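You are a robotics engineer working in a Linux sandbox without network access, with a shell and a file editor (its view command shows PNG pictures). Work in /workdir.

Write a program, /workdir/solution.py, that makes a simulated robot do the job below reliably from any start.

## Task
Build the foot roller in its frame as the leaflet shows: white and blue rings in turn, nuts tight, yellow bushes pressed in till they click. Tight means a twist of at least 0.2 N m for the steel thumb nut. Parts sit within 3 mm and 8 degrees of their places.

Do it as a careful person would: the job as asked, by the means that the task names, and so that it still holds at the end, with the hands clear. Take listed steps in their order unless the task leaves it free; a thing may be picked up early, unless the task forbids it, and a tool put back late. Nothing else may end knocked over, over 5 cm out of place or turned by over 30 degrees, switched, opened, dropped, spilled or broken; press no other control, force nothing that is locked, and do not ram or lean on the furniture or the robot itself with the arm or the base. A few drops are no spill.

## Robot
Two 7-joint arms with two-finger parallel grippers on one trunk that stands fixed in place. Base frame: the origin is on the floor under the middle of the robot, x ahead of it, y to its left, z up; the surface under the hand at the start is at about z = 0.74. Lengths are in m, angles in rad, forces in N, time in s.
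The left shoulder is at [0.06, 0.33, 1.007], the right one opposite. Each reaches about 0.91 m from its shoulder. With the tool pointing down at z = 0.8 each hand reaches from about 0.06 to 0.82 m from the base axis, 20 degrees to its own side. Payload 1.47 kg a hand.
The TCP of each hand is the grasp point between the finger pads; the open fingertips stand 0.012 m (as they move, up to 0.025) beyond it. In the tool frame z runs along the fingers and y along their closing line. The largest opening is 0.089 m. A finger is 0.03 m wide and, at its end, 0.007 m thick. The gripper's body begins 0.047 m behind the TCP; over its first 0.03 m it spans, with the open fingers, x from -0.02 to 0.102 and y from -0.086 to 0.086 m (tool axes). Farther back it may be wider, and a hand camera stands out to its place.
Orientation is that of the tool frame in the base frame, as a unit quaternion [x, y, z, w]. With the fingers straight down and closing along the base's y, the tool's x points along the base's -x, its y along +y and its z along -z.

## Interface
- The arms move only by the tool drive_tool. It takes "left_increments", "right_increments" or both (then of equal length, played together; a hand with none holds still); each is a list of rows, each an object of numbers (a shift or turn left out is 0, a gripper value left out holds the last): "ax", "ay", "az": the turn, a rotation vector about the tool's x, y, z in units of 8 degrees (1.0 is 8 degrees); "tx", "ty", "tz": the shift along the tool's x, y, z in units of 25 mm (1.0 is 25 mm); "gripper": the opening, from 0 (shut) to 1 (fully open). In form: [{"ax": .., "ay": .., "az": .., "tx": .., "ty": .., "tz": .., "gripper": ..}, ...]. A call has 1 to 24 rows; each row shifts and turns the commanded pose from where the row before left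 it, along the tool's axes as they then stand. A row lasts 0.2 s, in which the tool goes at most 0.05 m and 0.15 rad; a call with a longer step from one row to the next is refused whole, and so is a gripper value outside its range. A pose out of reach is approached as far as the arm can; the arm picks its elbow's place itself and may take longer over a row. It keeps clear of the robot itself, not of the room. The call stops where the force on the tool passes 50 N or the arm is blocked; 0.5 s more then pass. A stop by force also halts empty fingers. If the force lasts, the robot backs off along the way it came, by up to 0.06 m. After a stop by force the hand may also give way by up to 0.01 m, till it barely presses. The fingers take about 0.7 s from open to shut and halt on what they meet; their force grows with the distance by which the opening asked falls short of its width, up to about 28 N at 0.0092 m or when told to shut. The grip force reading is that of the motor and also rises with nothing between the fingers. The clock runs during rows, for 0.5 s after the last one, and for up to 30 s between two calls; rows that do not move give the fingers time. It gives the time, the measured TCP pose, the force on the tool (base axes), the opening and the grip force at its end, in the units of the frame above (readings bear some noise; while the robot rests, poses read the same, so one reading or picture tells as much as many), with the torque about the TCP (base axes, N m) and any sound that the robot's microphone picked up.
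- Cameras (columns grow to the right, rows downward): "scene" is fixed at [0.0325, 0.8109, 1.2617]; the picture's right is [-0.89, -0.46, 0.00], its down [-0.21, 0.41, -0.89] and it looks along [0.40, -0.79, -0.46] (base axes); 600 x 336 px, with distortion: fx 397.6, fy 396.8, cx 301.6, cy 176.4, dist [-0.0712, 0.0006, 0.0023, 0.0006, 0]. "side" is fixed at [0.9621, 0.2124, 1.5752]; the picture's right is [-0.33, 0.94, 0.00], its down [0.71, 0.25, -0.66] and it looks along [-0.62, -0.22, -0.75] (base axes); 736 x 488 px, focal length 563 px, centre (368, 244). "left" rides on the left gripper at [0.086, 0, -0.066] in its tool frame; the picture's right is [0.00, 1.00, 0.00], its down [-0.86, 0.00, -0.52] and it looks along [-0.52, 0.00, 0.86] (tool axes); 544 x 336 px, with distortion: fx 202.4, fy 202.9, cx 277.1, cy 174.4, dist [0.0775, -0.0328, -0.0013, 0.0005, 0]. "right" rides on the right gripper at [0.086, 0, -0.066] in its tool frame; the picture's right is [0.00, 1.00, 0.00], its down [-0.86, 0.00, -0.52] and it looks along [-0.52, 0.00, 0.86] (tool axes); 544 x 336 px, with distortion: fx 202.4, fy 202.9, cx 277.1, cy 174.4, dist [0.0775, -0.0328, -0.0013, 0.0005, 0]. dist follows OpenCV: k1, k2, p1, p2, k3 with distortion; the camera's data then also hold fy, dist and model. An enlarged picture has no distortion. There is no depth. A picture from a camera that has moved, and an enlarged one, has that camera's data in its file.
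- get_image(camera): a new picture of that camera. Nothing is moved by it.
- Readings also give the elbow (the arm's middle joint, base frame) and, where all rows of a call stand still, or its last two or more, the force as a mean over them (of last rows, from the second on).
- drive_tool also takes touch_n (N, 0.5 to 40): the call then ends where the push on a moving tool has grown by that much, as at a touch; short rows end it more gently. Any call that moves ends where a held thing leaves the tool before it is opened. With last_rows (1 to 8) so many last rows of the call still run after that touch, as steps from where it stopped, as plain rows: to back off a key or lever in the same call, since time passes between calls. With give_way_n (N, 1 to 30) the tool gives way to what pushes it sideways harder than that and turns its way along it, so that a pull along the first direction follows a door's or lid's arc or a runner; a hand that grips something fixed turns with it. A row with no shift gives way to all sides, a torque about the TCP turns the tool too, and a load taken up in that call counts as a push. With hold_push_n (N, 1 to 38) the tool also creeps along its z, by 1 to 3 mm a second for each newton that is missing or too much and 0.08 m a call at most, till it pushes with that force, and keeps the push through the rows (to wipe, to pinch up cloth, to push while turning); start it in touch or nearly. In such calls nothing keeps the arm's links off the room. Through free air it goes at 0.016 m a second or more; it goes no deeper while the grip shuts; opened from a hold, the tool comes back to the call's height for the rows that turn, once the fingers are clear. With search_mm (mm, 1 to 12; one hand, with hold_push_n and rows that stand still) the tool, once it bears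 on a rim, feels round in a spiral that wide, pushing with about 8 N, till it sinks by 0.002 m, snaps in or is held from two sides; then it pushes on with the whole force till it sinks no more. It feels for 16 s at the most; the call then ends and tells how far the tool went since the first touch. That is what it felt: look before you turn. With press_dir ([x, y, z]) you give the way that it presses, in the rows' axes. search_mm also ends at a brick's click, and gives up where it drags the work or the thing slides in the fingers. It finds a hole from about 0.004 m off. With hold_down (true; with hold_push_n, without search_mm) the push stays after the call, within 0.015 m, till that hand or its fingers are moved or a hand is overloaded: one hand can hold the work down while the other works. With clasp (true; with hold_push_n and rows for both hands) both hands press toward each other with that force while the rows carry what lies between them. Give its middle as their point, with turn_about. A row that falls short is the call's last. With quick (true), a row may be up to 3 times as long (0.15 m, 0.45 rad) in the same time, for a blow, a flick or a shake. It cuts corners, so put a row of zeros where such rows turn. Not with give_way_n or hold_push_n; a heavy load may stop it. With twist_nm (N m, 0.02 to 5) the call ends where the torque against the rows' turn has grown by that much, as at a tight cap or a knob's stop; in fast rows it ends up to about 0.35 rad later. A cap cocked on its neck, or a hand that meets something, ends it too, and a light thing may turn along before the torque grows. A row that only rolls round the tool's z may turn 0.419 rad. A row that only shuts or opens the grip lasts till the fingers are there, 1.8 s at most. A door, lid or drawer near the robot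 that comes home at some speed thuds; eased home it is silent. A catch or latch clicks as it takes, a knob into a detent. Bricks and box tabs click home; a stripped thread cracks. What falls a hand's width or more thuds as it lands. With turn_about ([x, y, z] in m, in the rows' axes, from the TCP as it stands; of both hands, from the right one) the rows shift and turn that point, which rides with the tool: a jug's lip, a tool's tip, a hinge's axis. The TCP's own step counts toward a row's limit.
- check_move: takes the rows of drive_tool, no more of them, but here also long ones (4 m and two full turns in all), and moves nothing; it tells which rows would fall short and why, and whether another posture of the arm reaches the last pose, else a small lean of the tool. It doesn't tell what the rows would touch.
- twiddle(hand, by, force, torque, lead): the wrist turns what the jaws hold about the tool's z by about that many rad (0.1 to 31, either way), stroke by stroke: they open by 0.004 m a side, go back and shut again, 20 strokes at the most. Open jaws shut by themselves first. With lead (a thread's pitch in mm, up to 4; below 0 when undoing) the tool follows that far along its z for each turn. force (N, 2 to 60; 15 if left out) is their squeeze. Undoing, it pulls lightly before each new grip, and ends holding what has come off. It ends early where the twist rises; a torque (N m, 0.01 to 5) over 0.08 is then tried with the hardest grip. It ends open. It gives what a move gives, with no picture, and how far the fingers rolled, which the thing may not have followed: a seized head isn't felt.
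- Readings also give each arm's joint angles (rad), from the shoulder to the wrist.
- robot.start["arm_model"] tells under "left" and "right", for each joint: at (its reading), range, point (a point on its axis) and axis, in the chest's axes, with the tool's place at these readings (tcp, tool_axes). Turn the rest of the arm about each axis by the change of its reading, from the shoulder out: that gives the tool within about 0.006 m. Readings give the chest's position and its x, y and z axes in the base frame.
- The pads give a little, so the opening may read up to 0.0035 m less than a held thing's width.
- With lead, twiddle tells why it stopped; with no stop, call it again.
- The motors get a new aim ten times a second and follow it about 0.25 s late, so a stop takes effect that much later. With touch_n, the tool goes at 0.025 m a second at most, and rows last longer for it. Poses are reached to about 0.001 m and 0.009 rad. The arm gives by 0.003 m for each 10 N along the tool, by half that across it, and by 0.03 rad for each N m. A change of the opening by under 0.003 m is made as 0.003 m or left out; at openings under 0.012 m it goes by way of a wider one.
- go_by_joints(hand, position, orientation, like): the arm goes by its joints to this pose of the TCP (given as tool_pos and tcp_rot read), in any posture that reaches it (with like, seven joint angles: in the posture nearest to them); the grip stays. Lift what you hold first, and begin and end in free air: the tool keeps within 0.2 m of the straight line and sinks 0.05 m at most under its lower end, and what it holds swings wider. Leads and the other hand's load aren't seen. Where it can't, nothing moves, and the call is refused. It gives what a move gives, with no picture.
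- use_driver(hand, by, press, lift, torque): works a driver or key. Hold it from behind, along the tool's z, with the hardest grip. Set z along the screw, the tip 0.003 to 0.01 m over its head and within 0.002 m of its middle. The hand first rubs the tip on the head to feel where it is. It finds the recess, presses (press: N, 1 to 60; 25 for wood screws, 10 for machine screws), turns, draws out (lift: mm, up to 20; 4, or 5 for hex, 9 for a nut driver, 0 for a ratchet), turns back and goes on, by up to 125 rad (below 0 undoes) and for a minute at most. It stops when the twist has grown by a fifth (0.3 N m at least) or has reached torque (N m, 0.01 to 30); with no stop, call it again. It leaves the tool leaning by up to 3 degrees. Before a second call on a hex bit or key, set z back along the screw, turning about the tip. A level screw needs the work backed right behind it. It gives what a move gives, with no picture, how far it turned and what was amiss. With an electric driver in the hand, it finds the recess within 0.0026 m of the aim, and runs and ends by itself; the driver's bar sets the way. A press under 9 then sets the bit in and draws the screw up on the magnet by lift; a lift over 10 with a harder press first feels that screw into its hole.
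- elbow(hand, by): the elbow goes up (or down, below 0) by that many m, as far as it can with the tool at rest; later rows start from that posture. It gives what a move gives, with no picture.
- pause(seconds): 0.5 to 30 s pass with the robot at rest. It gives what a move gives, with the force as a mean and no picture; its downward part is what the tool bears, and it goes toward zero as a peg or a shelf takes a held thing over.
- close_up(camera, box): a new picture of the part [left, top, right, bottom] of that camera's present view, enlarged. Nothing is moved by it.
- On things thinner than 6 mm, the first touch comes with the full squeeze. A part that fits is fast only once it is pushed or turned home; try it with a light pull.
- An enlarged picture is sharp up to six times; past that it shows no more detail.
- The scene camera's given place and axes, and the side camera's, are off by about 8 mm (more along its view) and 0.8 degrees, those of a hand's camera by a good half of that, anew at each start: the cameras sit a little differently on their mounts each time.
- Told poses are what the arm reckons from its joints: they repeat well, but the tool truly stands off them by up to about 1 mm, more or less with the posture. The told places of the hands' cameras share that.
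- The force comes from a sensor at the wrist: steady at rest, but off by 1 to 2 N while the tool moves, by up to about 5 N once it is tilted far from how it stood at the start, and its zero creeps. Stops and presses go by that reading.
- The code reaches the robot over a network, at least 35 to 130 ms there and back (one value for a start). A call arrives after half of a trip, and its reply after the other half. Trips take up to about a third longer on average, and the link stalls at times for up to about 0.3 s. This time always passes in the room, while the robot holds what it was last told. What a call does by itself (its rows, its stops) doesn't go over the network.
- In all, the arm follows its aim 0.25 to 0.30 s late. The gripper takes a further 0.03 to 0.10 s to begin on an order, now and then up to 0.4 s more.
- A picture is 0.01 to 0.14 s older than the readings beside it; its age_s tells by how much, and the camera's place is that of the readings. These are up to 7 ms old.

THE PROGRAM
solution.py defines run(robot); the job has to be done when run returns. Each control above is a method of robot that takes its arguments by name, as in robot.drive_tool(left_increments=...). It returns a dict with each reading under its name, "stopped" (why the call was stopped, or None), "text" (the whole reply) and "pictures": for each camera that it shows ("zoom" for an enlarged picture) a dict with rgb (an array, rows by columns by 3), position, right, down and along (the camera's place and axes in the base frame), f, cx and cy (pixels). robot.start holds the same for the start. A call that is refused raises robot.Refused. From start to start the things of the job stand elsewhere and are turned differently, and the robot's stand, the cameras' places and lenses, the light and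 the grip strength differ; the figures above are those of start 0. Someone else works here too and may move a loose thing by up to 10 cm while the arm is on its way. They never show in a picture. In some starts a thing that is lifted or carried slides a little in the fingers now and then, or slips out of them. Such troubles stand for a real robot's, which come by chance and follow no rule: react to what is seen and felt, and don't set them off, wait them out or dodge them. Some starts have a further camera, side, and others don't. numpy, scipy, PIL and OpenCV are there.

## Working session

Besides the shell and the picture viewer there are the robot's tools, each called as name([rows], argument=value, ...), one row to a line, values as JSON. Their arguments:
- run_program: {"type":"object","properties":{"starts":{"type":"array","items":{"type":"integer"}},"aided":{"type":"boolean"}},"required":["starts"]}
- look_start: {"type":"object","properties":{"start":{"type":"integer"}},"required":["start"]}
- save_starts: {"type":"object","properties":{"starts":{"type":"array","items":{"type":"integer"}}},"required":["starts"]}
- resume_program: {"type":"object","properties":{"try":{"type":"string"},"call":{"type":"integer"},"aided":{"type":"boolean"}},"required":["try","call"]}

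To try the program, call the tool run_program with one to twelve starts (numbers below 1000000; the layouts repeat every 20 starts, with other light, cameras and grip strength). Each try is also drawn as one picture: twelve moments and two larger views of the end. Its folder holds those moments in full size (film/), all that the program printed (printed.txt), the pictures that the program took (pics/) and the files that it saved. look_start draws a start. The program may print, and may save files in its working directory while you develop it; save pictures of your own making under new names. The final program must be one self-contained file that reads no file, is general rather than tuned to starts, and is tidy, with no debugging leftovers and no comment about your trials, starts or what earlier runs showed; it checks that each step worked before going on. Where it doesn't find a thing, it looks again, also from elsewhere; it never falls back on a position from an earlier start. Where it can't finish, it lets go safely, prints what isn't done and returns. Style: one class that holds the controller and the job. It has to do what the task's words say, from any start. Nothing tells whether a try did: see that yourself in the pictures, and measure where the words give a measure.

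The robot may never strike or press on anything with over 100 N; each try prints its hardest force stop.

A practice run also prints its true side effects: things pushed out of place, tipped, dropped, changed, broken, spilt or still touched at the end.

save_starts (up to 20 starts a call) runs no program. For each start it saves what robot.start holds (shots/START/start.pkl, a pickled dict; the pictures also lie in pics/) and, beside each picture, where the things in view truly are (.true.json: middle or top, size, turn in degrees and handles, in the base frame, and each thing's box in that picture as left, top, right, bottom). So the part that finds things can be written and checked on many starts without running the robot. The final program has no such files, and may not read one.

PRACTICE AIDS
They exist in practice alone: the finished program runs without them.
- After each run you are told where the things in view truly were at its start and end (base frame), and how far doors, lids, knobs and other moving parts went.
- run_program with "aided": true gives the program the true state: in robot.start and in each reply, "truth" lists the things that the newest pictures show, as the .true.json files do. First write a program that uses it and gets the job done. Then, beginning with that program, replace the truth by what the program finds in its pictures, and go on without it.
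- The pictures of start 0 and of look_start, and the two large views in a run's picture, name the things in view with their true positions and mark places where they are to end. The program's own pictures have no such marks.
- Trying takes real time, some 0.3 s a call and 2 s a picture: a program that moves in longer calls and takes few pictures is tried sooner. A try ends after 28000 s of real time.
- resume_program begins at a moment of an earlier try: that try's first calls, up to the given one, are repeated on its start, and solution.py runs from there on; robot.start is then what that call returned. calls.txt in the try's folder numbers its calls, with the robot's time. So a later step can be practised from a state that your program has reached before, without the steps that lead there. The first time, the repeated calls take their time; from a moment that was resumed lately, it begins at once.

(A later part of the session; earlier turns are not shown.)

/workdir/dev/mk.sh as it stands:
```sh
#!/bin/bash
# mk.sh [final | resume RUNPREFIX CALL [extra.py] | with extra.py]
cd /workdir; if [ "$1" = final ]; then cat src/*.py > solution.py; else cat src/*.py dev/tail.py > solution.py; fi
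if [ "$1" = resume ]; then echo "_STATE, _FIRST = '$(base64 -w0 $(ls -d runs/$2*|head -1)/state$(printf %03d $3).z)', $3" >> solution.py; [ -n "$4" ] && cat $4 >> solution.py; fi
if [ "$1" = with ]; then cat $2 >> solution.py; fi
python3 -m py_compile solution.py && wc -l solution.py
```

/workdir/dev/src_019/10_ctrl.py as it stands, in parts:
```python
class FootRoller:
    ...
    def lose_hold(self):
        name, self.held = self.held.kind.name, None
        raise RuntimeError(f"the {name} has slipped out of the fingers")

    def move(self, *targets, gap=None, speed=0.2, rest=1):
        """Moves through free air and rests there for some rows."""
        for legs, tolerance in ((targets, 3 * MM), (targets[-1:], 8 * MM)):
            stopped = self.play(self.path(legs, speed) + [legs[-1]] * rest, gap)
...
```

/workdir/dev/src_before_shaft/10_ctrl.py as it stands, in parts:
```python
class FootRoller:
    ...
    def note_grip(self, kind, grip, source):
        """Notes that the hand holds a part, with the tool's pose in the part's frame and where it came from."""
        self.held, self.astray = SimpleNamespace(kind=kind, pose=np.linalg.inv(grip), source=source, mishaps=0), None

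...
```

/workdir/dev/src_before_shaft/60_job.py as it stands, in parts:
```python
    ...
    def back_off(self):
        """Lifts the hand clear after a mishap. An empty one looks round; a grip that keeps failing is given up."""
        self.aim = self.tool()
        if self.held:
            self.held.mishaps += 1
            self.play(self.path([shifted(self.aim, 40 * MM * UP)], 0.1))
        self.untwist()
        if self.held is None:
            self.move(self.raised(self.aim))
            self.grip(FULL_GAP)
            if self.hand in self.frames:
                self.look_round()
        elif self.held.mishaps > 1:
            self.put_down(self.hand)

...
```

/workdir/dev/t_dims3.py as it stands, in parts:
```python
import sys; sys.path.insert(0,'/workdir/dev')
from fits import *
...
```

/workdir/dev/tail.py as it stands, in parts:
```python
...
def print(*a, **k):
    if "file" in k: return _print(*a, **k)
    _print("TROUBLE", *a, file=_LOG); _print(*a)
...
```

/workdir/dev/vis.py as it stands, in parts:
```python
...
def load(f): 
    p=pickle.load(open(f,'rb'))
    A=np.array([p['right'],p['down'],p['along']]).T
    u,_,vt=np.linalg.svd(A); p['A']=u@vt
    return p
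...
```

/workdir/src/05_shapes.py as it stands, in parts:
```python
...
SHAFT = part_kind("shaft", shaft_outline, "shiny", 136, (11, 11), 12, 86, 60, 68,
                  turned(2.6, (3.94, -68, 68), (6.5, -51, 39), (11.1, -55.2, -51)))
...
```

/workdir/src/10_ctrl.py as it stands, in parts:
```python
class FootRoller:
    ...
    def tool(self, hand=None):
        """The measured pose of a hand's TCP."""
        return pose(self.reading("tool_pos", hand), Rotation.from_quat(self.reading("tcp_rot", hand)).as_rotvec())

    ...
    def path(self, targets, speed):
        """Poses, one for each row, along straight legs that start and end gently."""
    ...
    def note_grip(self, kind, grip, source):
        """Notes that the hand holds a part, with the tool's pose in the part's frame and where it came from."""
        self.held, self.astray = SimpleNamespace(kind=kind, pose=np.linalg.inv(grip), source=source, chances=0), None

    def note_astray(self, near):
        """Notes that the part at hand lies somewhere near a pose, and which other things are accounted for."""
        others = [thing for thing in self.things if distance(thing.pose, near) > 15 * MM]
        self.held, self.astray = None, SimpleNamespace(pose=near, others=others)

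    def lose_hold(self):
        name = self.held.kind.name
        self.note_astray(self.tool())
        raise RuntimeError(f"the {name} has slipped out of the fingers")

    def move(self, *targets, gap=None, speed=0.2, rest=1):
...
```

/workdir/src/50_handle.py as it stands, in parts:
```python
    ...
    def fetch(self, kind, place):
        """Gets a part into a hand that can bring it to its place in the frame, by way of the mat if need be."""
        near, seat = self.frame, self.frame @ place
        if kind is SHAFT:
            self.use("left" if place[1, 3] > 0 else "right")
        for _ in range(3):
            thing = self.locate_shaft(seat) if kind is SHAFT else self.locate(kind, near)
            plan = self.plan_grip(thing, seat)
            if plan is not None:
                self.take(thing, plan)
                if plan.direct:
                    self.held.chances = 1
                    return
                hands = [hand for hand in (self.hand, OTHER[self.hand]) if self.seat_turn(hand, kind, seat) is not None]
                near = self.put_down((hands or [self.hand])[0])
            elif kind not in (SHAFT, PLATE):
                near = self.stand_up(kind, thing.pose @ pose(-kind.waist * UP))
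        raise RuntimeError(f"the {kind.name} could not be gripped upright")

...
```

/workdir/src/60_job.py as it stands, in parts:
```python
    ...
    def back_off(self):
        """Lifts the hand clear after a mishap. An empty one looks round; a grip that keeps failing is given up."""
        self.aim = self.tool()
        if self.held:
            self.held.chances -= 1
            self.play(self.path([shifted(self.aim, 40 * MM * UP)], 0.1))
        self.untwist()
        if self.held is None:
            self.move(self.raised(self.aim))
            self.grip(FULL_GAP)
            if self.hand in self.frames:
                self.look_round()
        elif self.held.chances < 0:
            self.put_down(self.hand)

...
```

```bash
cd /workdir; rm -rf dev/src_shaft_wip; cp -r src dev/src_shaft_wip; rm src/*; cp dev/src_before_shaft/* src/; python3 - <<'E'
import sys; sys.path.insert(0,'/workdir/dev'); from ed import *
sub('10_ctrl.py',"source=source, mishaps=0), None","source=source, chances=0), None")
sub('60_job.py',"self.held.mishaps += 1","self.held.chances -= 1")
sub('60_job.py',"self.held.mishaps > 1","self.held.chances < 0")
sub('50_handle.py',"""                if plan.direct:
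                    return
""","""                if plan.direct:
                    self.held.chances = 1
                    return
""")
sub('10_ctrl.py',"""        name = self.held.kind.name
        self.note_astray(self.tool())
        raise RuntimeError(f"the {name} has slipped out of the fingers")
""","""        held = self.held
        self.note_astray(self.tool())
        if held.kind is SHAFT:
            self.things.append(SimpleNamespace(kind=SHAFT, pose=held.source, score=2.0))
        raise RuntimeError(f"the {held.kind.name} has slipped out of the fingers")
""")
E
tail -14 src/50_handle.py; awk 'length>120{print FILENAME": "FNR": "length}' src/*.py
```

```text
                near = self.put_down((hands or [self.hand])[0])
            elif kind.solid:
                near = self.stand_up(kind, thing.pose @ pose(-kind.waist * UP))
        raise RuntimeError(f"the {kind.name} could not be gripped upright")

    def locate_shaft(self, seat):
        """Measures the shaft in the stand that is nearest to a seat."""
        for thing in sorted((thing for thing in self.things if thing.kind is SHAFT), key=lambda thing: distance(thing.pose, seat)):
            self.travel(self.drawn_in(hand_pose((*thing.pose[:2, 3], TRAVEL_Z), SIDE[self.hand] * np.pi / 2)), FULL_GAP, rest=2)
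            seen = self.sight(shaft_outline, thing.pose, (20 * MM, 20 * MM, 0, 0, 0, 0), (0, 0, MM, 0, 0, 0))
            if seen.share > 0.5:
                thing.pose = seen.pose
                return thing
        raise RuntimeError("no shaft was found")
src/05_shapes.py: 110: 122
src/05_shapes.py: 111: 126
src/05_shapes.py: 137: 122
src/05_shapes.py: 177: 122
src/10_ctrl.py: 57: 128
src/20_fit.py: 24: 122
src/20_fit.py: 100: 131
src/30_find.py: 54: 124
src/30_find.py: 63: 123
src/30_find.py: 113: 121
src/40_plan.py: 12: 127
src/40_plan.py: 16: 122
src/40_plan.py: 19: 123
src/40_plan.py: 35: 127
src/40_plan.py: 43: 122
src/40_plan.py: 69: 121
src/40_plan.py: 99: 126
src/50_handle.py: 149: 131
src/50_handle.py: 150: 128
src/55_rescue.py: 24: 125
src/55_rescue.py: 41: 121
src/55_rescue.py: 46: 121
src/55_rescue.py: 72: 126
src/55_rescue.py: 78: 126
src/55_rescue.py: 89: 122
src/55_rescue.py: 90: 129
src/55_rescue.py: 97: 134
```

```bash
cd /workdir; sed -e '1d' -e 's/_WHAT, _TIMES, _PARTS = .*/_WHAT, _TIMES, _PARTS = PLATE, 2, range(13)/' dev/x6.py > dev/x7.py; dev/mk.sh with dev/x7.py; cat dev/st.py; for f in $(grep -l "top plate has slipped" runs/*/log.txt | grep -v -E "runs/02[678]"); do echo $f; grep -B3 -A3 "top plate has slipped" $f | cut -c1-200; done
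```

```text
1481 solution.py
# st.py runprefix : per-run summary of troubles and unusual fits
import re,sys,glob
for d in sorted(glob.glob(f'/workdir/runs/{sys.argv[1]}*')):
    h=None; out=[]; step=''; last=''; n=0
    for l in open(d+'/log.txt',errors='ignore'):
        m=re.match(r'  #(\d+) \w+ ([lr]) t(\d+)',l)
        if m:
            h=m.group(2); n=m.group(1); t=m.group(3)
            if 'search_mm' in l: out.append(f'{step}:search#{n}')
            if 'heard' in l and 'bush' not in step: out.append(f"{step}:#{n} heard {l.split('heard: ')[1].split('|')[0].strip()}")
        if l.startswith('ADD'): w=l.split(); step=w[1]+(w[3] if w[2] in('top','thumb','yellow') else w[2])
        m=re.match(r' fit(\d+) (check_held|on_spindle|close_on) \w+ ([\d.]+) d(\[.*?\])',l)
        if m:
            v=eval(m.group(4)); s=float(m.group(3))
            if s<0.56 or max(abs(v[0]),abs(v[1]))>2 or abs(v[2])>2.4 or max(map(abs,v[3:5]))>1.6: out.append(f"{step}:f{m.group(1)} {m.group(2)[:5]} {h} {s} {m.group(4).replace(' ','')}")
        if l.startswith('TROUBLE'): out.append(f"{step}:#{n} !{l[8:].strip()[:90]}")
        if l.startswith(('PUT_DOWN','SEARCH','RESCUE')): out.append(f"{step}:{l.split()[0].lower()}")
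        if 'Error' in l: out.append(l.strip())
    print(d.split('/')[-1],'calls',n,'t',t,'|',' | '.join(out)[:int(sys.argv[2]) if len(sys.argv)>2 else 900])
runs/023_start30/log.txt
  #377 drive l t758 r6 {'touch_n': 6} p[342.1, 258.2, 766.2] F[-0.4, 0.2, 0.1] M[-0.05, -0.04, 0.01] g58.5 q[-0.2, -0.1, 0.5, 2.9, 0.2, 0.4, -1.3] 
  #378 drive l t760 r1  p[342.0, 257.7, 766.4] F[-0.3, 0.3, 0.2] M[-0.07, -0.03, 0.03] g46.0 q[-0.2, -0.1, 0.5, 2.9, 0.2, 0.4, -1.3] 
  #379 drive l t761 r6  p[342.1, 257.5, 799.2] F[-0.2, -0.1, 0.2] M[0.0, 0.0, 0.02] g26.5 q[-0.2, -0.3, 0.5, 2.9, 0.3, 0.5, -1.4] stopped in row 5 (left hand): the held thing left the tool; the comman
TROUBLE Trying again: the top plate has slipped out of the fingers.
  #380 drive l t763 r7  p[341.8, 257.6, 940.5] F[-0.3, 0.3, 0.0] M[-0.05, -0.04, 0.01] g0.0 q[-0.2, -0.7, 0.4, 2.7, 0.2, 1.1, -1.4] 
  #381 drive l t765 r1  p[341.9, 257.6, 940.4] F[-0.4, 0.1, 0.4] M[-0.03, -0.05, 0.01] g88.7 q[-0.2, -0.7, 0.4, 2.7, 0.2, 1.1, -1.4] 
 things bl78(796,-388) ye91(652,-324) wh77(744,312) ye94(626,0) th94(374,-266) th99(422,-42) to85(340,256)
```

run_program(starts=[0,1,2,3,4,5,6,7], aided=true)

```text
start 0: the program ran to its end; ended at 1316 s after 740 calls; force stops 0; side effects: none; picture: runs/029_start0/film.png
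truly, at the start (base frame, m): hexagon shaft middle [0.275, -0.015, 0.815], turned -90.0 degrees; knobbed ring middle [0.488, -0.132, 0.749], turned -122.0 degrees; ribbed ring middle [0.243, -0.406, 0.749], turned -174.0 degrees; knobbed ring middle [0.508, 0.088, 0.749], turned 133.0 degrees; ribbed ring middle [0.204, -0.029, 0.749], turned -101.0 degrees; knobbed ring middle [0.531, 0.363, 0.749], turned 121.0 degrees; hexagon shaft middle [0.275, -0.085, 0.815], turned -90.0 degrees; ribbed ring middle [0.307, -0.364, 0.749], turned 50.0 degrees; knobbed ring middle [0.247, 0.103, 0.749], turned 70.0 degrees; ribbed ring middle [0.442, -0.216, 0.749], turned -68.0 degrees; knobbed ring middle [0.527, 0.181, 0.749], turned 70.0 degrees; ribbed ring middle [0.296, -0.216, 0.749], turned -44.0 degrees; side plate middle [0.356, 0.314, 0.745], turned -97.0 degrees; flanged bush middle [0.415, 0.149, 0.748], turned 54.0 degrees; steel thumb nut middle [0.525, -0.267, 0.747], turned -94.0 degrees; flanged bush middle [0.384, -0.241, 0.748], turned -35.0 degrees
truly, at the end (base frame, m): hexagon shaft middle [0.405, -0.02, 0.823], turned -90.0 degrees; knobbed ring middle [0.405, -0.079, 0.835], turned -60.0 degrees; ribbed ring middle [0.405, -0.08, 0.853], turned -120.0 degrees; knobbed ring middle [0.405, -0.02, 0.781], turned 58.0 degrees; ribbed ring middle [0.405, -0.08, 0.817], turned -120.0 degrees; knobbed ring middle [0.405, -0.02, 0.853], turned 61.0 degrees; hexagon shaft middle [0.405, -0.08, 0.823], turned -90.0 degrees; ribbed ring middle [0.405, -0.02, 0.835], turned 119.0 degrees; knobbed ring middle [0.405, -0.079, 0.799], turned 60.0 degrees; ribbed ring middle [0.405, -0.079, 0.781], turned -60.0 degrees; knobbed ring middle [0.405, -0.02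, 0.817], turned 62.0 degrees; ribbed ring middle [0.405, -0.02, 0.799], turned -58.0 degrees; side plate middle [0.323, -0.007, 0.747], turned -77.0 degrees; flanged bush middle [0.415, 0.149, 0.748], turned 54.0 degrees; steel thumb nut middle [0.525, -0.267, 0.747], turned -94.0 degrees; flanged bush middle [0.384, -0.241, 0.748], turned -35.0 degrees
Trying again: the white ring is no longer where it was.
Trying again: the blue ring has slipped out of the fingers.
Trying again: the top plate has slipped out of the fingers.
Trying again: the top plate has slipped out of the fingers.
Trying again: no top plate lies flat on the bench.
Trying again: no top plate lies flat on the bench.
Trying again: no top plate lies flat on the bench.
Trying again: no top plate lies flat on the bench.
Trying again: no top plate lies flat on the bench.
Stopped because no top plate lies flat on the bench. Not done: top plate.
fitted 12 calls 740

start 1: the program ran to its end; ended at 757 s after 396 calls; force stops 0; side effects: none; picture: runs/029_start1/film.png
truly, at the start (base frame, m): hexagon shaft middle [0.425, -0.015, 0.815], turned -90.0 degrees; knobbed ring middle [0.581, 0.125, 0.749], turned -110.0 degrees; ribbed ring middle [0.651, -0.196, 0.749], turned -52.0 degrees; knobbed ring middle [0.483, 0.097, 0.749], turned -82.0 degrees; ribbed ring middle [0.444, -0.146, 0.749], turned 55.0 degrees; knobbed ring middle [0.771, 0.285, 0.749], turned -81.0 degrees; hexagon shaft middle [0.425, -0.085, 0.815], turned -90.0 degrees; ribbed ring middle [0.602, -0.29, 0.749], turned -154.0 degrees; knobbed ring middle [0.665, 0.041, 0.749], turned -130.0 degrees; ribbed ring middle [0.62, -0.036, 0.749], turned 81.0 degrees; knobbed ring middle [0.683, 0.281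, 0.749], turned -135.0 degrees; ribbed ring middle [0.458, -0.26, 0.749], turned -21.0 degrees; side plate middle [0.399, 0.249, 0.745], turned 93.0 degrees; flanged bush middle [0.387, -0.37, 0.748], turned -115.0 degrees; steel thumb nut middle [0.536, -0.238, 0.747], turned -161.0 degrees; flanged bush middle [0.482, -0.356, 0.748], turned -21.0 degrees
truly, at the end (base frame, m): hexagon shaft middle [0.555, -0.02, 0.823], turned -90.0 degrees; knobbed ring middle [0.555, -0.02, 0.817], turned -118.0 degrees; ribbed ring middle [0.555, -0.08, 0.817], turned -61.0 degrees; knobbed ring middle [0.555, -0.08, 0.799], turned -63.0 degrees; ribbed ring middle [0.555, -0.02, 0.799], turned 2.0 degrees; knobbed ring middle [0.555, -0.02, 0.853], turned -121.0 degrees; hexagon shaft middle [0.555, -0.08, 0.823], turned -90.0 degrees; ribbed ring middle [0.556, -0.08, 0.853], turned -121.0 degrees; knobbed ring middle [0.555, -0.02, 0.781], turned 2.0 degrees; ribbed ring middle [0.556, -0.08, 0.781], turned -179.0 degrees; knobbed ring middle [0.555, -0.08, 0.835], turned 179.0 degrees; ribbed ring middle [0.555, -0.02, 0.835], turned -61.0 degrees; side plate middle [0.555, -0.051, 0.869], turned 90.0 degrees; flanged bush middle [0.387, -0.37, 0.748], turned -115.0 degrees; steel thumb nut middle [0.536, -0.238, 0.747], turned -161.0 degrees; flanged bush middle [0.482, -0.356, 0.748], turned -21.0 degrees
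Trying again: the white ring has slipped out of the fingers.
Trying again: the blue ring is no longer where it was.
Trying again: the top plate has slipped out of the fingers.
Trying again: the top plate has slipped out of the fingers.
fitted 13 calls 396

start 2: the program ran to its end; ended at 1371 s after 732 calls; force stops 0; side effects: none; picture: runs/029_start2/film.png
truly, at the start (base frame, m): hexagon shaft middle [0.325, 0.035, 0.815], turned -90.0 degrees; knobbed ring middle [0.529, 0.19, 0.749], turned -100.0 degrees; ribbed ring middle [0.34, -0.148, 0.749], turned 154.0 degrees; knobbed ring middle [0.459, 0.275, 0.749], turned 13.0 degrees; ribbed ring middle [0.545, 0.013, 0.749], turned -158.0 degrees; knobbed ring middle [0.613, 0.288, 0.749], turned -166.0 degrees; hexagon shaft middle [0.325, -0.035, 0.815], turned -90.0 degrees; ribbed ring middle [0.542, -0.062, 0.749], turned -83.0 degrees; knobbed ring middle [0.445, 0.162, 0.749], turned 61.0 degrees; ribbed ring middle [0.459, -0.167, 0.749], turned -46.0 degrees; knobbed ring middle [0.444, 0.504, 0.749], turned 3.0 degrees; ribbed ring middle [0.3, -0.356, 0.749], turned 24.0 degrees; side plate middle [0.308, 0.298, 0.745], turned 66.0 degrees; flanged bush middle [0.272, -0.288, 0.748], turned -103.0 degrees; steel thumb nut middle [0.377, -0.083, 0.747], turned 179.0 degrees; flanged bush middle [0.591, -0.293, 0.748], turned -41.0 degrees
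truly, at the end (base frame, m): hexagon shaft middle [0.455, 0.03, 0.823], turned -90.0 degrees; knobbed ring middle [0.456, -0.03, 0.799], turned -120.0 degrees; ribbed ring middle [0.455, 0.03, 0.835], turned 179.0 degrees; knobbed ring middle [0.455, 0.031, 0.817], turned 0.0 degrees; ribbed ring middle [0.456, -0.03, 0.781], turned -180.0 degrees; knobbed ring middle [0.455, -0.03, 0.835], turned 180.0 degrees; hexagon shaft middle [0.455, -0.03, 0.823], turned -90.0 degrees; ribbed ring middle [0.455, 0.03, 0.799], turned -63.0 degrees; knobbed ring middle [0.455, 0.03, 0.781], turned 117.0 degrees; ribbed ring middle [0.455, -0.03, 0.817], turned 0.0 degrees; knobbed ring middle [0.455, 0.03, 0.853], turned -60.0 degrees; ribbed ring middle [0.455, -0.03, 0.853], turned 59.0 degrees; side plate middle [0.372, 0.115, 0.749], turned 104.0 degrees; flanged bush middle [0.272, -0.288, 0.748], turned -103.0 degrees; steel thumb nut middle [0.377, -0.083, 0.747], turned 179.0 degrees; flanged bush middle [0.591, -0.293, 0.748], turned -41.0 degrees
Trying again: the top plate has slipped out of the fingers.
Trying again: no top plate lies flat on the bench.
Trying again: no top plate lies flat on the bench.
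Trying again: no top plate lies flat on the bench.
Trying again: no top plate lies flat on the bench.
Trying again: no top plate lies flat on the bench.
Trying again: no top plate lies flat on the bench.
Stopped because no top plate lies flat on the bench. Not done: top plate.
fitted 12 calls 732

start 3: the program ran to its end; ended at 1479 s after 810 calls; force stops 0; side effects: none; picture: runs/029_start3/film.png
truly, at the start (base frame, m): hexagon shaft middle [0.375, 0.135, 0.815], turned -90.0 degrees; knobbed ring middle [0.519, 0.286, 0.749], turned -94.0 degrees; ribbed ring middle [0.424, 0.155, 0.749], turned -94.0 degrees; knobbed ring middle [0.44, 0.249, 0.749], turned 54.0 degrees; ribbed ring middle [0.565, -0.049, 0.749], turned 101.0 degrees; knobbed ring middle [0.5, 0.564, 0.749], turned -35.0 degrees; hexagon shaft middle [0.375, 0.065, 0.815], turned -90.0 degrees; ribbed ring middle [0.496, -0.261, 0.749], turned -60.0 degrees; knobbed ring middle [0.369, 0.478, 0.749], turned -21.0 degrees; ribbed ring middle [0.38, -0.289, 0.749], turned 64.0 degrees; knobbed ring middle [0.61, 0.449, 0.749], turned 178.0 degrees; ribbed ring middle [0.493, -0.125, 0.749], turned -105.0 degrees; side plate middle [0.358, 0.287, 0.745], turned 93.0 degrees; flanged bush middle [0.615, -0.101, 0.748], turned -98.0 degrees; steel thumb nut middle [0.47, -0.039, 0.747], turned 105.0 degrees; flanged bush middle [0.417, -0.211, 0.748], turned -110.0 degrees
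truly, at the end (base frame, m): hexagon shaft middle [0.505, 0.13, 0.823], turned -90.0 degrees; knobbed ring middle [0.505, 0.07, 0.799], turned -119.0 degrees; ribbed ring middle [0.505, 0.07, 0.781], turned 1.0 degrees; knobbed ring middle [0.505, 0.13, 0.781], turned 0.0 degrees; ribbed ring middle [0.505, 0.13, 0.799], turned 60.0 degrees; knobbed ring middle [0.505, 0.13, 0.853], turned -120.0 degrees; hexagon shaft middle [0.505, 0.07, 0.823], turned -90.0 degrees; ribbed ring middle [0.505, 0.13, 0.835], turned -61.0 degrees; knobbed ring middle [0.506, 0.07, 0.835], turned -60.0 degrees; ribbed ring middle [0.505, 0.07, 0.853], turned 59.0 degrees; knobbed ring middle [0.505, 0.13, 0.817], turned 118.0 degrees; ribbed ring middle [0.505, 0.07, 0.817], turned -119.0 degrees; side plate middle [0.475, 0.274, 0.753], turned 80.0 degrees; flanged bush middle [0.615, -0.101, 0.748], turned -98.0 degrees; steel thumb nut middle [0.47, -0.039, 0.747], turned 105.0 degrees; flanged bush middle [0.417, -0.211, 0.748], turned -110.0 degrees
Trying again: the top plate has slipped out of the fingers.
Trying again: no top plate lies flat on the bench.
Trying again: no top plate lies flat on the bench.
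Trying again: no top plate lies flat on the bench.
Trying again: no top plate lies flat on the bench.
Trying again: no top plate lies flat on the bench.
Trying again: no top plate lies flat on the bench.
Stopped because no top plate lies flat on the bench. Not done: top plate.
fitted 12 calls 810

start 4: the program ran to its end; ended at 1182 s after 645 calls; force stops 0; side effects: none; picture: runs/029_start4/film.png
truly, at the start (base frame, m): hexagon shaft middle [0.375, -0.015, 0.815], turned -90.0 degrees; knobbed ring middle [0.638, 0.01, 0.749], turned -90.0 degrees; ribbed ring middle [0.514, -0.258, 0.749], turned 24.0 degrees; knobbed ring middle [0.555, 0.336, 0.749], turned -135.0 degrees; ribbed ring middle [0.382, -0.49, 0.749], turned 122.0 degrees; knobbed ring middle [0.4, 0.107, 0.749], turned 121.0 degrees; hexagon shaft middle [0.375, -0.085, 0.815], turned -90.0 degrees; ribbed ring middle [0.653, -0.113, 0.749], turned 136.0 degrees; knobbed ring middle [0.437, -0.102, 0.749], turned -83.0 degrees; ribbed ring middle [0.53, -0.352, 0.749], turned -82.0 degrees; knobbed ring middle [0.74, 0.121, 0.749], turned -38.0 degrees; ribbed ring middle [0.576, -0.165, 0.749], turned -143.0 degrees; side plate middle [0.457, 0.283, 0.745], turned -84.0 degrees; flanged bush middle [0.313, 0.045, 0.748], turned 104.0 degrees; steel thumb nut middle [0.304, -0.099, 0.747], turned 173.0 degrees; flanged bush middle [0.571, -0.074, 0.748], turned 65.0 degrees
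truly, at the end (base frame, m): hexagon shaft middle [0.505, -0.02, 0.823], turned -91.0 degrees; knobbed ring middle [0.505, -0.08, 0.799], turned -60.0 degrees; ribbed ring middle [0.505, -0.08, 0.817], turned 60.0 degrees; knobbed ring middle [0.505, -0.02, 0.853], turned 180.0 degrees; ribbed ring middle [0.506, -0.08, 0.853], turned 179.0 degrees; knobbed ring middle [0.506, -0.02, 0.817], turned 119.0 degrees; hexagon shaft middle [0.506, -0.08, 0.823], turned -90.0 degrees; ribbed ring middle [0.506, -0.02, 0.799], turned 119.0 degrees; knobbed ring middle [0.506, -0.02, 0.781], turned -61.0 degrees; ribbed ring middle [0.506, -0.02, 0.835], turned -61.0 degrees; knobbed ring middle [0.506, -0.08, 0.835], turned -60.0 degrees; ribbed ring middle [0.506, -0.08, 0.781], turned -60.0 degrees; side plate middle [0.615, -0.003, 0.763], turned -90.0 degrees; flanged bush middle [0.313, 0.045, 0.748], turned 104.0 degrees; steel thumb nut middle [0.304, -0.099, 0.747], turned 173.0 degrees; flanged bush middle [0.571, -0.074, 0.748], turned 65.0 degrees
Trying again: the blue ring is no longer where it was.
Trying again: the top plate has slipped out of the fingers.
Trying again: the top plate has slipped out of the fingers.
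Trying again: the top plate has slipped out of the fingers.
Trying again: no top plate lies flat on the bench.
Trying again: no top plate lies flat on the bench.
Trying again: no top plate lies flat on the bench.
Trying again: no top plate lies flat on the bench.
Stopped because no top plate lies flat on the bench. Not done: top plate.
fitted 12 calls 645

start 5: the program ran to its end; ended at 1225 s after 696 calls; force stops 0; side effects: none; picture: runs/029_start5/film.png
truly, at the start (base frame, m): hexagon shaft middle [0.325, 0.085, 0.815], turned -90.0 degrees; knobbed ring middle [0.545, 0.284, 0.749], turned -124.0 degrees; ribbed ring middle [0.413, -0.221, 0.749], turned -120.0 degrees; knobbed ring middle [0.538, 0.112, 0.749], turned 128.0 degrees; ribbed ring middle [0.559, -0.074, 0.749], turned 171.0 degrees; knobbed ring middle [0.581, 0.418, 0.749], turned 112.0 degrees; hexagon shaft middle [0.325, 0.015, 0.815], turned -90.0 degrees; ribbed ring middle [0.296, -0.212, 0.749], turned -142.0 degrees; knobbed ring middle [0.303, -0.094, 0.749], turned -120.0 degrees; ribbed ring middle [0.339, -0.348, 0.749], turned -162.0 degrees; knobbed ring middle [0.424, 0.22, 0.749], turned 120.0 degrees; ribbed ring middle [0.524, -0.453, 0.749], turned -23.0 degrees; side plate middle [0.338, 0.355, 0.745], turned -85.0 degrees; flanged bush middle [0.259, 0.045, 0.748], turned 113.0 degrees; steel thumb nut middle [0.423, -0.298, 0.747], turned -108.0 degrees; flanged bush middle [0.382, 0.104, 0.748], turned -177.0 degrees
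truly, at the end (base frame, m): hexagon shaft middle [0.455, 0.08, 0.823], turned -90.0 degrees; knobbed ring middle [0.455, 0.02, 0.835], turned 180.0 degrees; ribbed ring middle [0.455, 0.08, 0.799], turned -120.0 degrees; knobbed ring middle [0.455, 0.08, 0.781], turned 60.0 degrees; ribbed ring middle [0.455, 0.02, 0.781], turned 175.0 degrees; knobbed ring middle [0.455, 0.08, 0.853], turned 60.0 degrees; hexagon shaft middle [0.455, 0.02, 0.823], turned -94.0 degrees; ribbed ring middle [0.455, 0.02, 0.817], turned -126.0 degrees; knobbed ring middle [0.455, 0.08, 0.817], turned -120.0 degrees; ribbed ring middle [0.455, 0.08, 0.835], turned -120.0 degrees; knobbed ring middle [0.455, 0.02, 0.799], turned 56.0 degrees; ribbed ring middle [0.455, 0.02, 0.853], turned -1.0 degrees; side plate middle [0.586, 0.075, 0.746], turned -91.0 degrees; flanged bush middle [0.259, 0.045, 0.748], turned 113.0 degrees; steel thumb nut middle [0.423, -0.298, 0.747], turned -108.0 degrees; flanged bush middle [0.382, 0.104, 0.748], turned -177.0 degrees
Trying again: the top plate has slipped out of the fingers.
Trying again: no top plate lies flat on the bench.
Trying again: no top plate lies flat on the bench.
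Trying again: no top plate lies flat on the bench.
Trying again: no top plate lies flat on the bench.
Trying again: no top plate lies flat on the bench.
Trying again: no top plate lies flat on the bench.
Stopped because no top plate lies flat on the bench. Not done: top plate.
fitted 12 calls 696

start 6: the program ran to its end; ended at 602 s after 332 calls; force stops 0; side effects: none; picture: runs/029_start6/film.png
truly, at the start (base frame, m): hexagon shaft middle [0.425, 0.085, 0.815], turned -90.0 degrees; knobbed ring middle [0.655, 0.187, 0.749], turned -76.0 degrees; ribbed ring middle [0.477, -0.263, 0.749], turned 169.0 degrees; knobbed ring middle [0.534, 0.195, 0.749], turned 49.0 degrees; ribbed ring middle [0.511, -0.352, 0.749], turned -173.0 degrees; knobbed ring middle [0.656, 0.428, 0.749], turned -119.0 degrees; hexagon shaft middle [0.425, 0.015, 0.815], turned -90.0 degrees; ribbed ring middle [0.54, -0.246, 0.749], turned 160.0 degrees; knobbed ring middle [0.427, 0.25, 0.749], turned 108.0 degrees; ribbed ring middle [0.655, -0.036, 0.749], turned -177.0 degrees; knobbed ring middle [0.687, 0.292, 0.749], turned 31.0 degrees; ribbed ring middle [0.64, -0.356, 0.749], turned -60.0 degrees; side plate middle [0.491, 0.469, 0.745], turned -144.0 degrees; flanged bush middle [0.715, -0.302, 0.748], turned -131.0 degrees; steel thumb nut middle [0.371, -0.228, 0.747], turned -103.0 degrees; flanged bush middle [0.635, 0.036, 0.748], turned 67.0 degrees
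truly, at the end (base frame, m): hexagon shaft middle [0.555, 0.08, 0.823], turned -90.0 degrees; knobbed ring middle [0.555, 0.08, 0.781], turned -60.0 degrees; ribbed ring middle [0.555, 0.02, 0.817], turned 180.0 degrees; knobbed ring middle [0.555, 0.02, 0.799], turned -121.0 degrees; ribbed ring middle [0.555, 0.08, 0.835], turned -121.0 degrees; knobbed ring middle [0.556, 0.08, 0.853], turned 180.0 degrees; hexagon shaft middle [0.555, 0.02, 0.823], turned -90.0 degrees; ribbed ring middle [0.555, 0.08, 0.799], turned -179.0 degrees; knobbed ring middle [0.555, 0.08, 0.817], turned 60.0 degrees; ribbed ring middle [0.555, 0.02, 0.781], turned -180.0 degrees; knobbed ring middle [0.555, 0.02, 0.835], turned 0.0 degrees; ribbed ring middle [0.555, 0.02, 0.853], turned -1.0 degrees; side plate middle [0.556, 0.05, 0.869], turned 90.0 degrees; flanged bush middle [0.715, -0.302, 0.748], turned -131.0 degrees; steel thumb nut middle [0.371, -0.228, 0.747], turned -103.0 degrees; flanged bush middle [0.635, 0.036, 0.748], turned 67.0 degrees
Trying again: the white ring is no longer where it was.
Trying again: the top plate has slipped out of the fingers.
Trying again: the top plate has slipped out of the fingers.
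fitted 13 calls 332

start 7: the program ran to its end; ended at 603 s after 324 calls; force stops 0; side effects: none; picture: runs/029_start7/film.png
truly, at the start (base frame, m): hexagon shaft middle [0.325, 0.035, 0.815], turned -90.0 degrees; knobbed ring middle [0.544, 0.052, 0.749], turned 11.0 degrees; ribbed ring middle [0.38, -0.221, 0.749], turned 130.0 degrees; knobbed ring middle [0.541, 0.134, 0.749], turned 11.0 degrees; ribbed ring middle [0.325, -0.286, 0.749], turned -14.0 degrees; knobbed ring middle [0.587, 0.429, 0.749], turned -105.0 degrees; hexagon shaft middle [0.325, -0.035, 0.815], turned -90.0 degrees; ribbed ring middle [0.661, -0.367, 0.749], turned 155.0 degrees; knobbed ring middle [0.355, 0.405, 0.749], turned 4.0 degrees; ribbed ring middle [0.509, -0.452, 0.749], turned 89.0 degrees; knobbed ring middle [0.261, 0.014, 0.749], turned -75.0 degrees; ribbed ring middle [0.547, -0.075, 0.749], turned 156.0 degrees; side plate middle [0.456, 0.271, 0.745], turned -154.0 degrees; flanged bush middle [0.315, 0.14, 0.748], turned -109.0 degrees; steel thumb nut middle [0.372, -0.519, 0.747], turned -143.0 degrees; flanged bush middle [0.408, -0.155, 0.748], turned -29.0 degrees
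truly, at the end (base frame, m): hexagon shaft middle [0.455, 0.03, 0.823], turned -90.0 degrees; knobbed ring middle [0.455, 0.03, 0.781], turned 60.0 degrees; ribbed ring middle [0.455, 0.03, 0.799], turned 120.0 degrees; knobbed ring middle [0.455, -0.03, 0.799], turned 60.0 degrees; ribbed ring middle [0.455, -0.03, 0.817], turned 0.0 degrees; knobbed ring middle [0.455, 0.03, 0.853], turned -120.0 degrees; hexagon shaft middle [0.455, -0.03, 0.823], turned -90.0 degrees; ribbed ring middle [0.455, 0.03, 0.835], turned 179.0 degrees; knobbed ring middle [0.455, -0.03, 0.835], turned -60.0 degrees; ribbed ring middle [0.455, -0.03, 0.853], turned 119.0 degrees; knobbed ring middle [0.455, 0.03, 0.817], turned -180.0 degrees; ribbed ring middle [0.455, -0.03, 0.781], turned 120.0 degrees; side plate middle [0.455, 0.0, 0.869], turned 90.0 degrees; flanged bush middle [0.315, 0.14, 0.748], turned -109.0 degrees; steel thumb nut middle [0.372, -0.519, 0.747], turned -143.0 degrees; flanged bush middle [0.408, -0.155, 0.748], turned -29.0 degrees
Trying again: the top plate has slipped out of the fingers.
Trying again: the top plate has slipped out of the fingers.
fitted 13 calls 324
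```

```bash
cd /workdir; ls runs/029_start0/film runs/029_start0/pics | head -30; python3 - <<'E'
import glob,pickle
for s in (0,2,3,4,5):
    f=pickle.load(open(sorted(glob.glob(f'runs/029_start{s}/fit*.pkl'))[-1],'rb'))
    print(s,[t for t in f['truth'] if 'plate' in t['name']])
E
for s in 0 2 3 4 5; do echo == $s; sed -n '/no top plate/,$p' runs/029_start$s/log.txt | grep -E "fit[0-9]" | head -4 | cut -c1-150; done
```

```text
runs/029_start0/film:
00_0s.png
01_49s.png
02_95s.png
03_139s.png
04_201s.png
05_311s.png
06_387s.png
07_565s.png
08_779s.png
09_965s.png
10_1130s.png
11_1316s.png

runs/029_start0/pics:
000_left.json
000_left.png
000_right.json
000_right.png
000_scene.json
000_scene.png
000_side.json
000_side.png
005_right.json
005_right.png
007_zoom.json
007_zoom.png
010_zoom.json
010_zoom.png
012_zoom.json
0 [{'name': 'side plate', 'centre': [0.323, -0.007, 0.747], 'size': [0.18, 0.046, 0.011], 'yaw': -77.0, 'tilt': 175, 'foot_top_z': [0.74, 0.755]}]
2 [{'name': 'side plate', 'centre': [0.372, 0.115, 0.749], 'size': [0.18, 0.046, 0.011], 'yaw': 104.0, 'tilt': 170, 'foot_top_z': [0.74, 0.759]}]
3 [{'name': 'side plate', 'centre': [0.475, 0.274, 0.753], 'size': [0.18, 0.046, 0.011], 'yaw': 80.0, 'tilt': 5, 'foot_top_z': [0.74, 0.766]}]
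4 [{'name': 'side plate', 'centre': [0.615, -0.003, 0.763], 'size': [0.18, 0.046, 0.011], 'yaw': -90.0, 'tilt': 90, 'foot_top_z': [0.74, 0.786]}]
5 [{'name': 'side plate', 'centre': [0.586, 0.075, 0.746], 'size': [0.18, 0.046, 0.011], 'yaw': -91.0, 'tilt': 180, 'foot_top_z': [0.74, 0.751]}]
== 0
 fit98 on_spindle plate 0.22 d[-2.2, -0.7, -2.8, -0.1, -0.8, -2.4] at[404.3, -46.5, 872.8]
 fit99 on_spindle plate 0.20 d[-0.3, -1.7, -4.3, -0.0, 0.2, -1.9] at[403.3, -48.4, 885.8]
 fit100 on_spindle plate 0.21 d[-2.6, -0.3, -1.9, -0.1, 0.2, 0.2] at[404.7, -52.7, 872.0]
 fit101 on_spindle plate 0.18 d[2.7, -0.6, -12.6, 0.3, 0.1, 0.5] at[405.0, -47.4, 875.8]
== 2
 fit69 on_spindle plate 0.20 d[2.6, 1.0, -1.8, -0.0, -0.5, -0.0] at[456.4, -2.0, 873.7]
 fit70 on_spindle plate 0.22 d[-1.1, 2.9, -4.9, 0.1, -0.6, 0.4] at[458.3, 1.7, 885.1]
 fit71 on_spindle plate 0.17 d[-1.7, -0.1, -3.0, 0.1, 0.0, 2.1] at[455.1, -1.2, 871.7]
 fit72 on_spindle plate 0.24 d[-0.9, -2.1, -5.8, 0.2, -0.8, -0.0] at[457.2, -0.3, 883.4]
== 3
 fit73 on_spindle plate 0.14 d[2.3, -1.5, 2.8, 0.2, 0.2, -2.0] at[505.4, 102.8, 877.0]
 fit74 on_spindle plate 0.23 d[2.2, 0.0, -11.2, -0.1, 0.2, 0.8] at[503.9, 102.7, 877.4]
 fit75 locate plate 0.35 d[2.5, -1.8, -0.2, 0.0, 0.0, 1.0] at[474.2, 274.1, 750.8]
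 fit76 locate plate 0.30 d[0.6, -1.4, 0.6, 0.0, 0.0, -0.3] at[473.5, 274.3, 751.6]
== 4
 fit83 on_spindle plate 0.16 d[-1.5, -0.7, -2.3, -0.2, 0.0, -1.9] at[505.2, -47.8, 874.2]
 fit84 on_spindle plate 0.21 d[1.2, -3.4, -4.6, -0.1, -0.6, -0.8] at[502.5, -50.5, 886.4]
 fit85 on_spindle plate 0.18 d[-1.8, 1.4, -0.9, 0.1, 0.4, -0.9] at[503.9, -52.0, 872.3]
 fit86 on_spindle plate 0.25 d[-0.8, -0.0, -4.1, 0.6, 0.0, -0.1] at[505.3, -51.0, 883.6]
== 5
 fit71 on_spindle plate 0.15 d[-2.0, 0.2, -3.6, 0.3, -0.6, 1.0] at[454.4, 51.8, 872.2]
 fit72 on_spindle plate 0.20 d[1.0, 0.2, -13.5, -0.0, 0.3, -0.0] at[454.4, 48.8, 876.8]
 fit73 on_spindle plate 0.16 d[-0.2, -1.3, 0.8, 0.5, 0.9, -1.0] at[455.8, 49.9, 874.7]
 fit74 on_spindle plate 0.18 d[-0.0, 0.0, -10.1, -0.3, 1.1, -1.6] at[454.5, 50.1, 878.4]
```

```bash
cd /workdir; dev/mk.sh
```

```text
1458 solution.py
```

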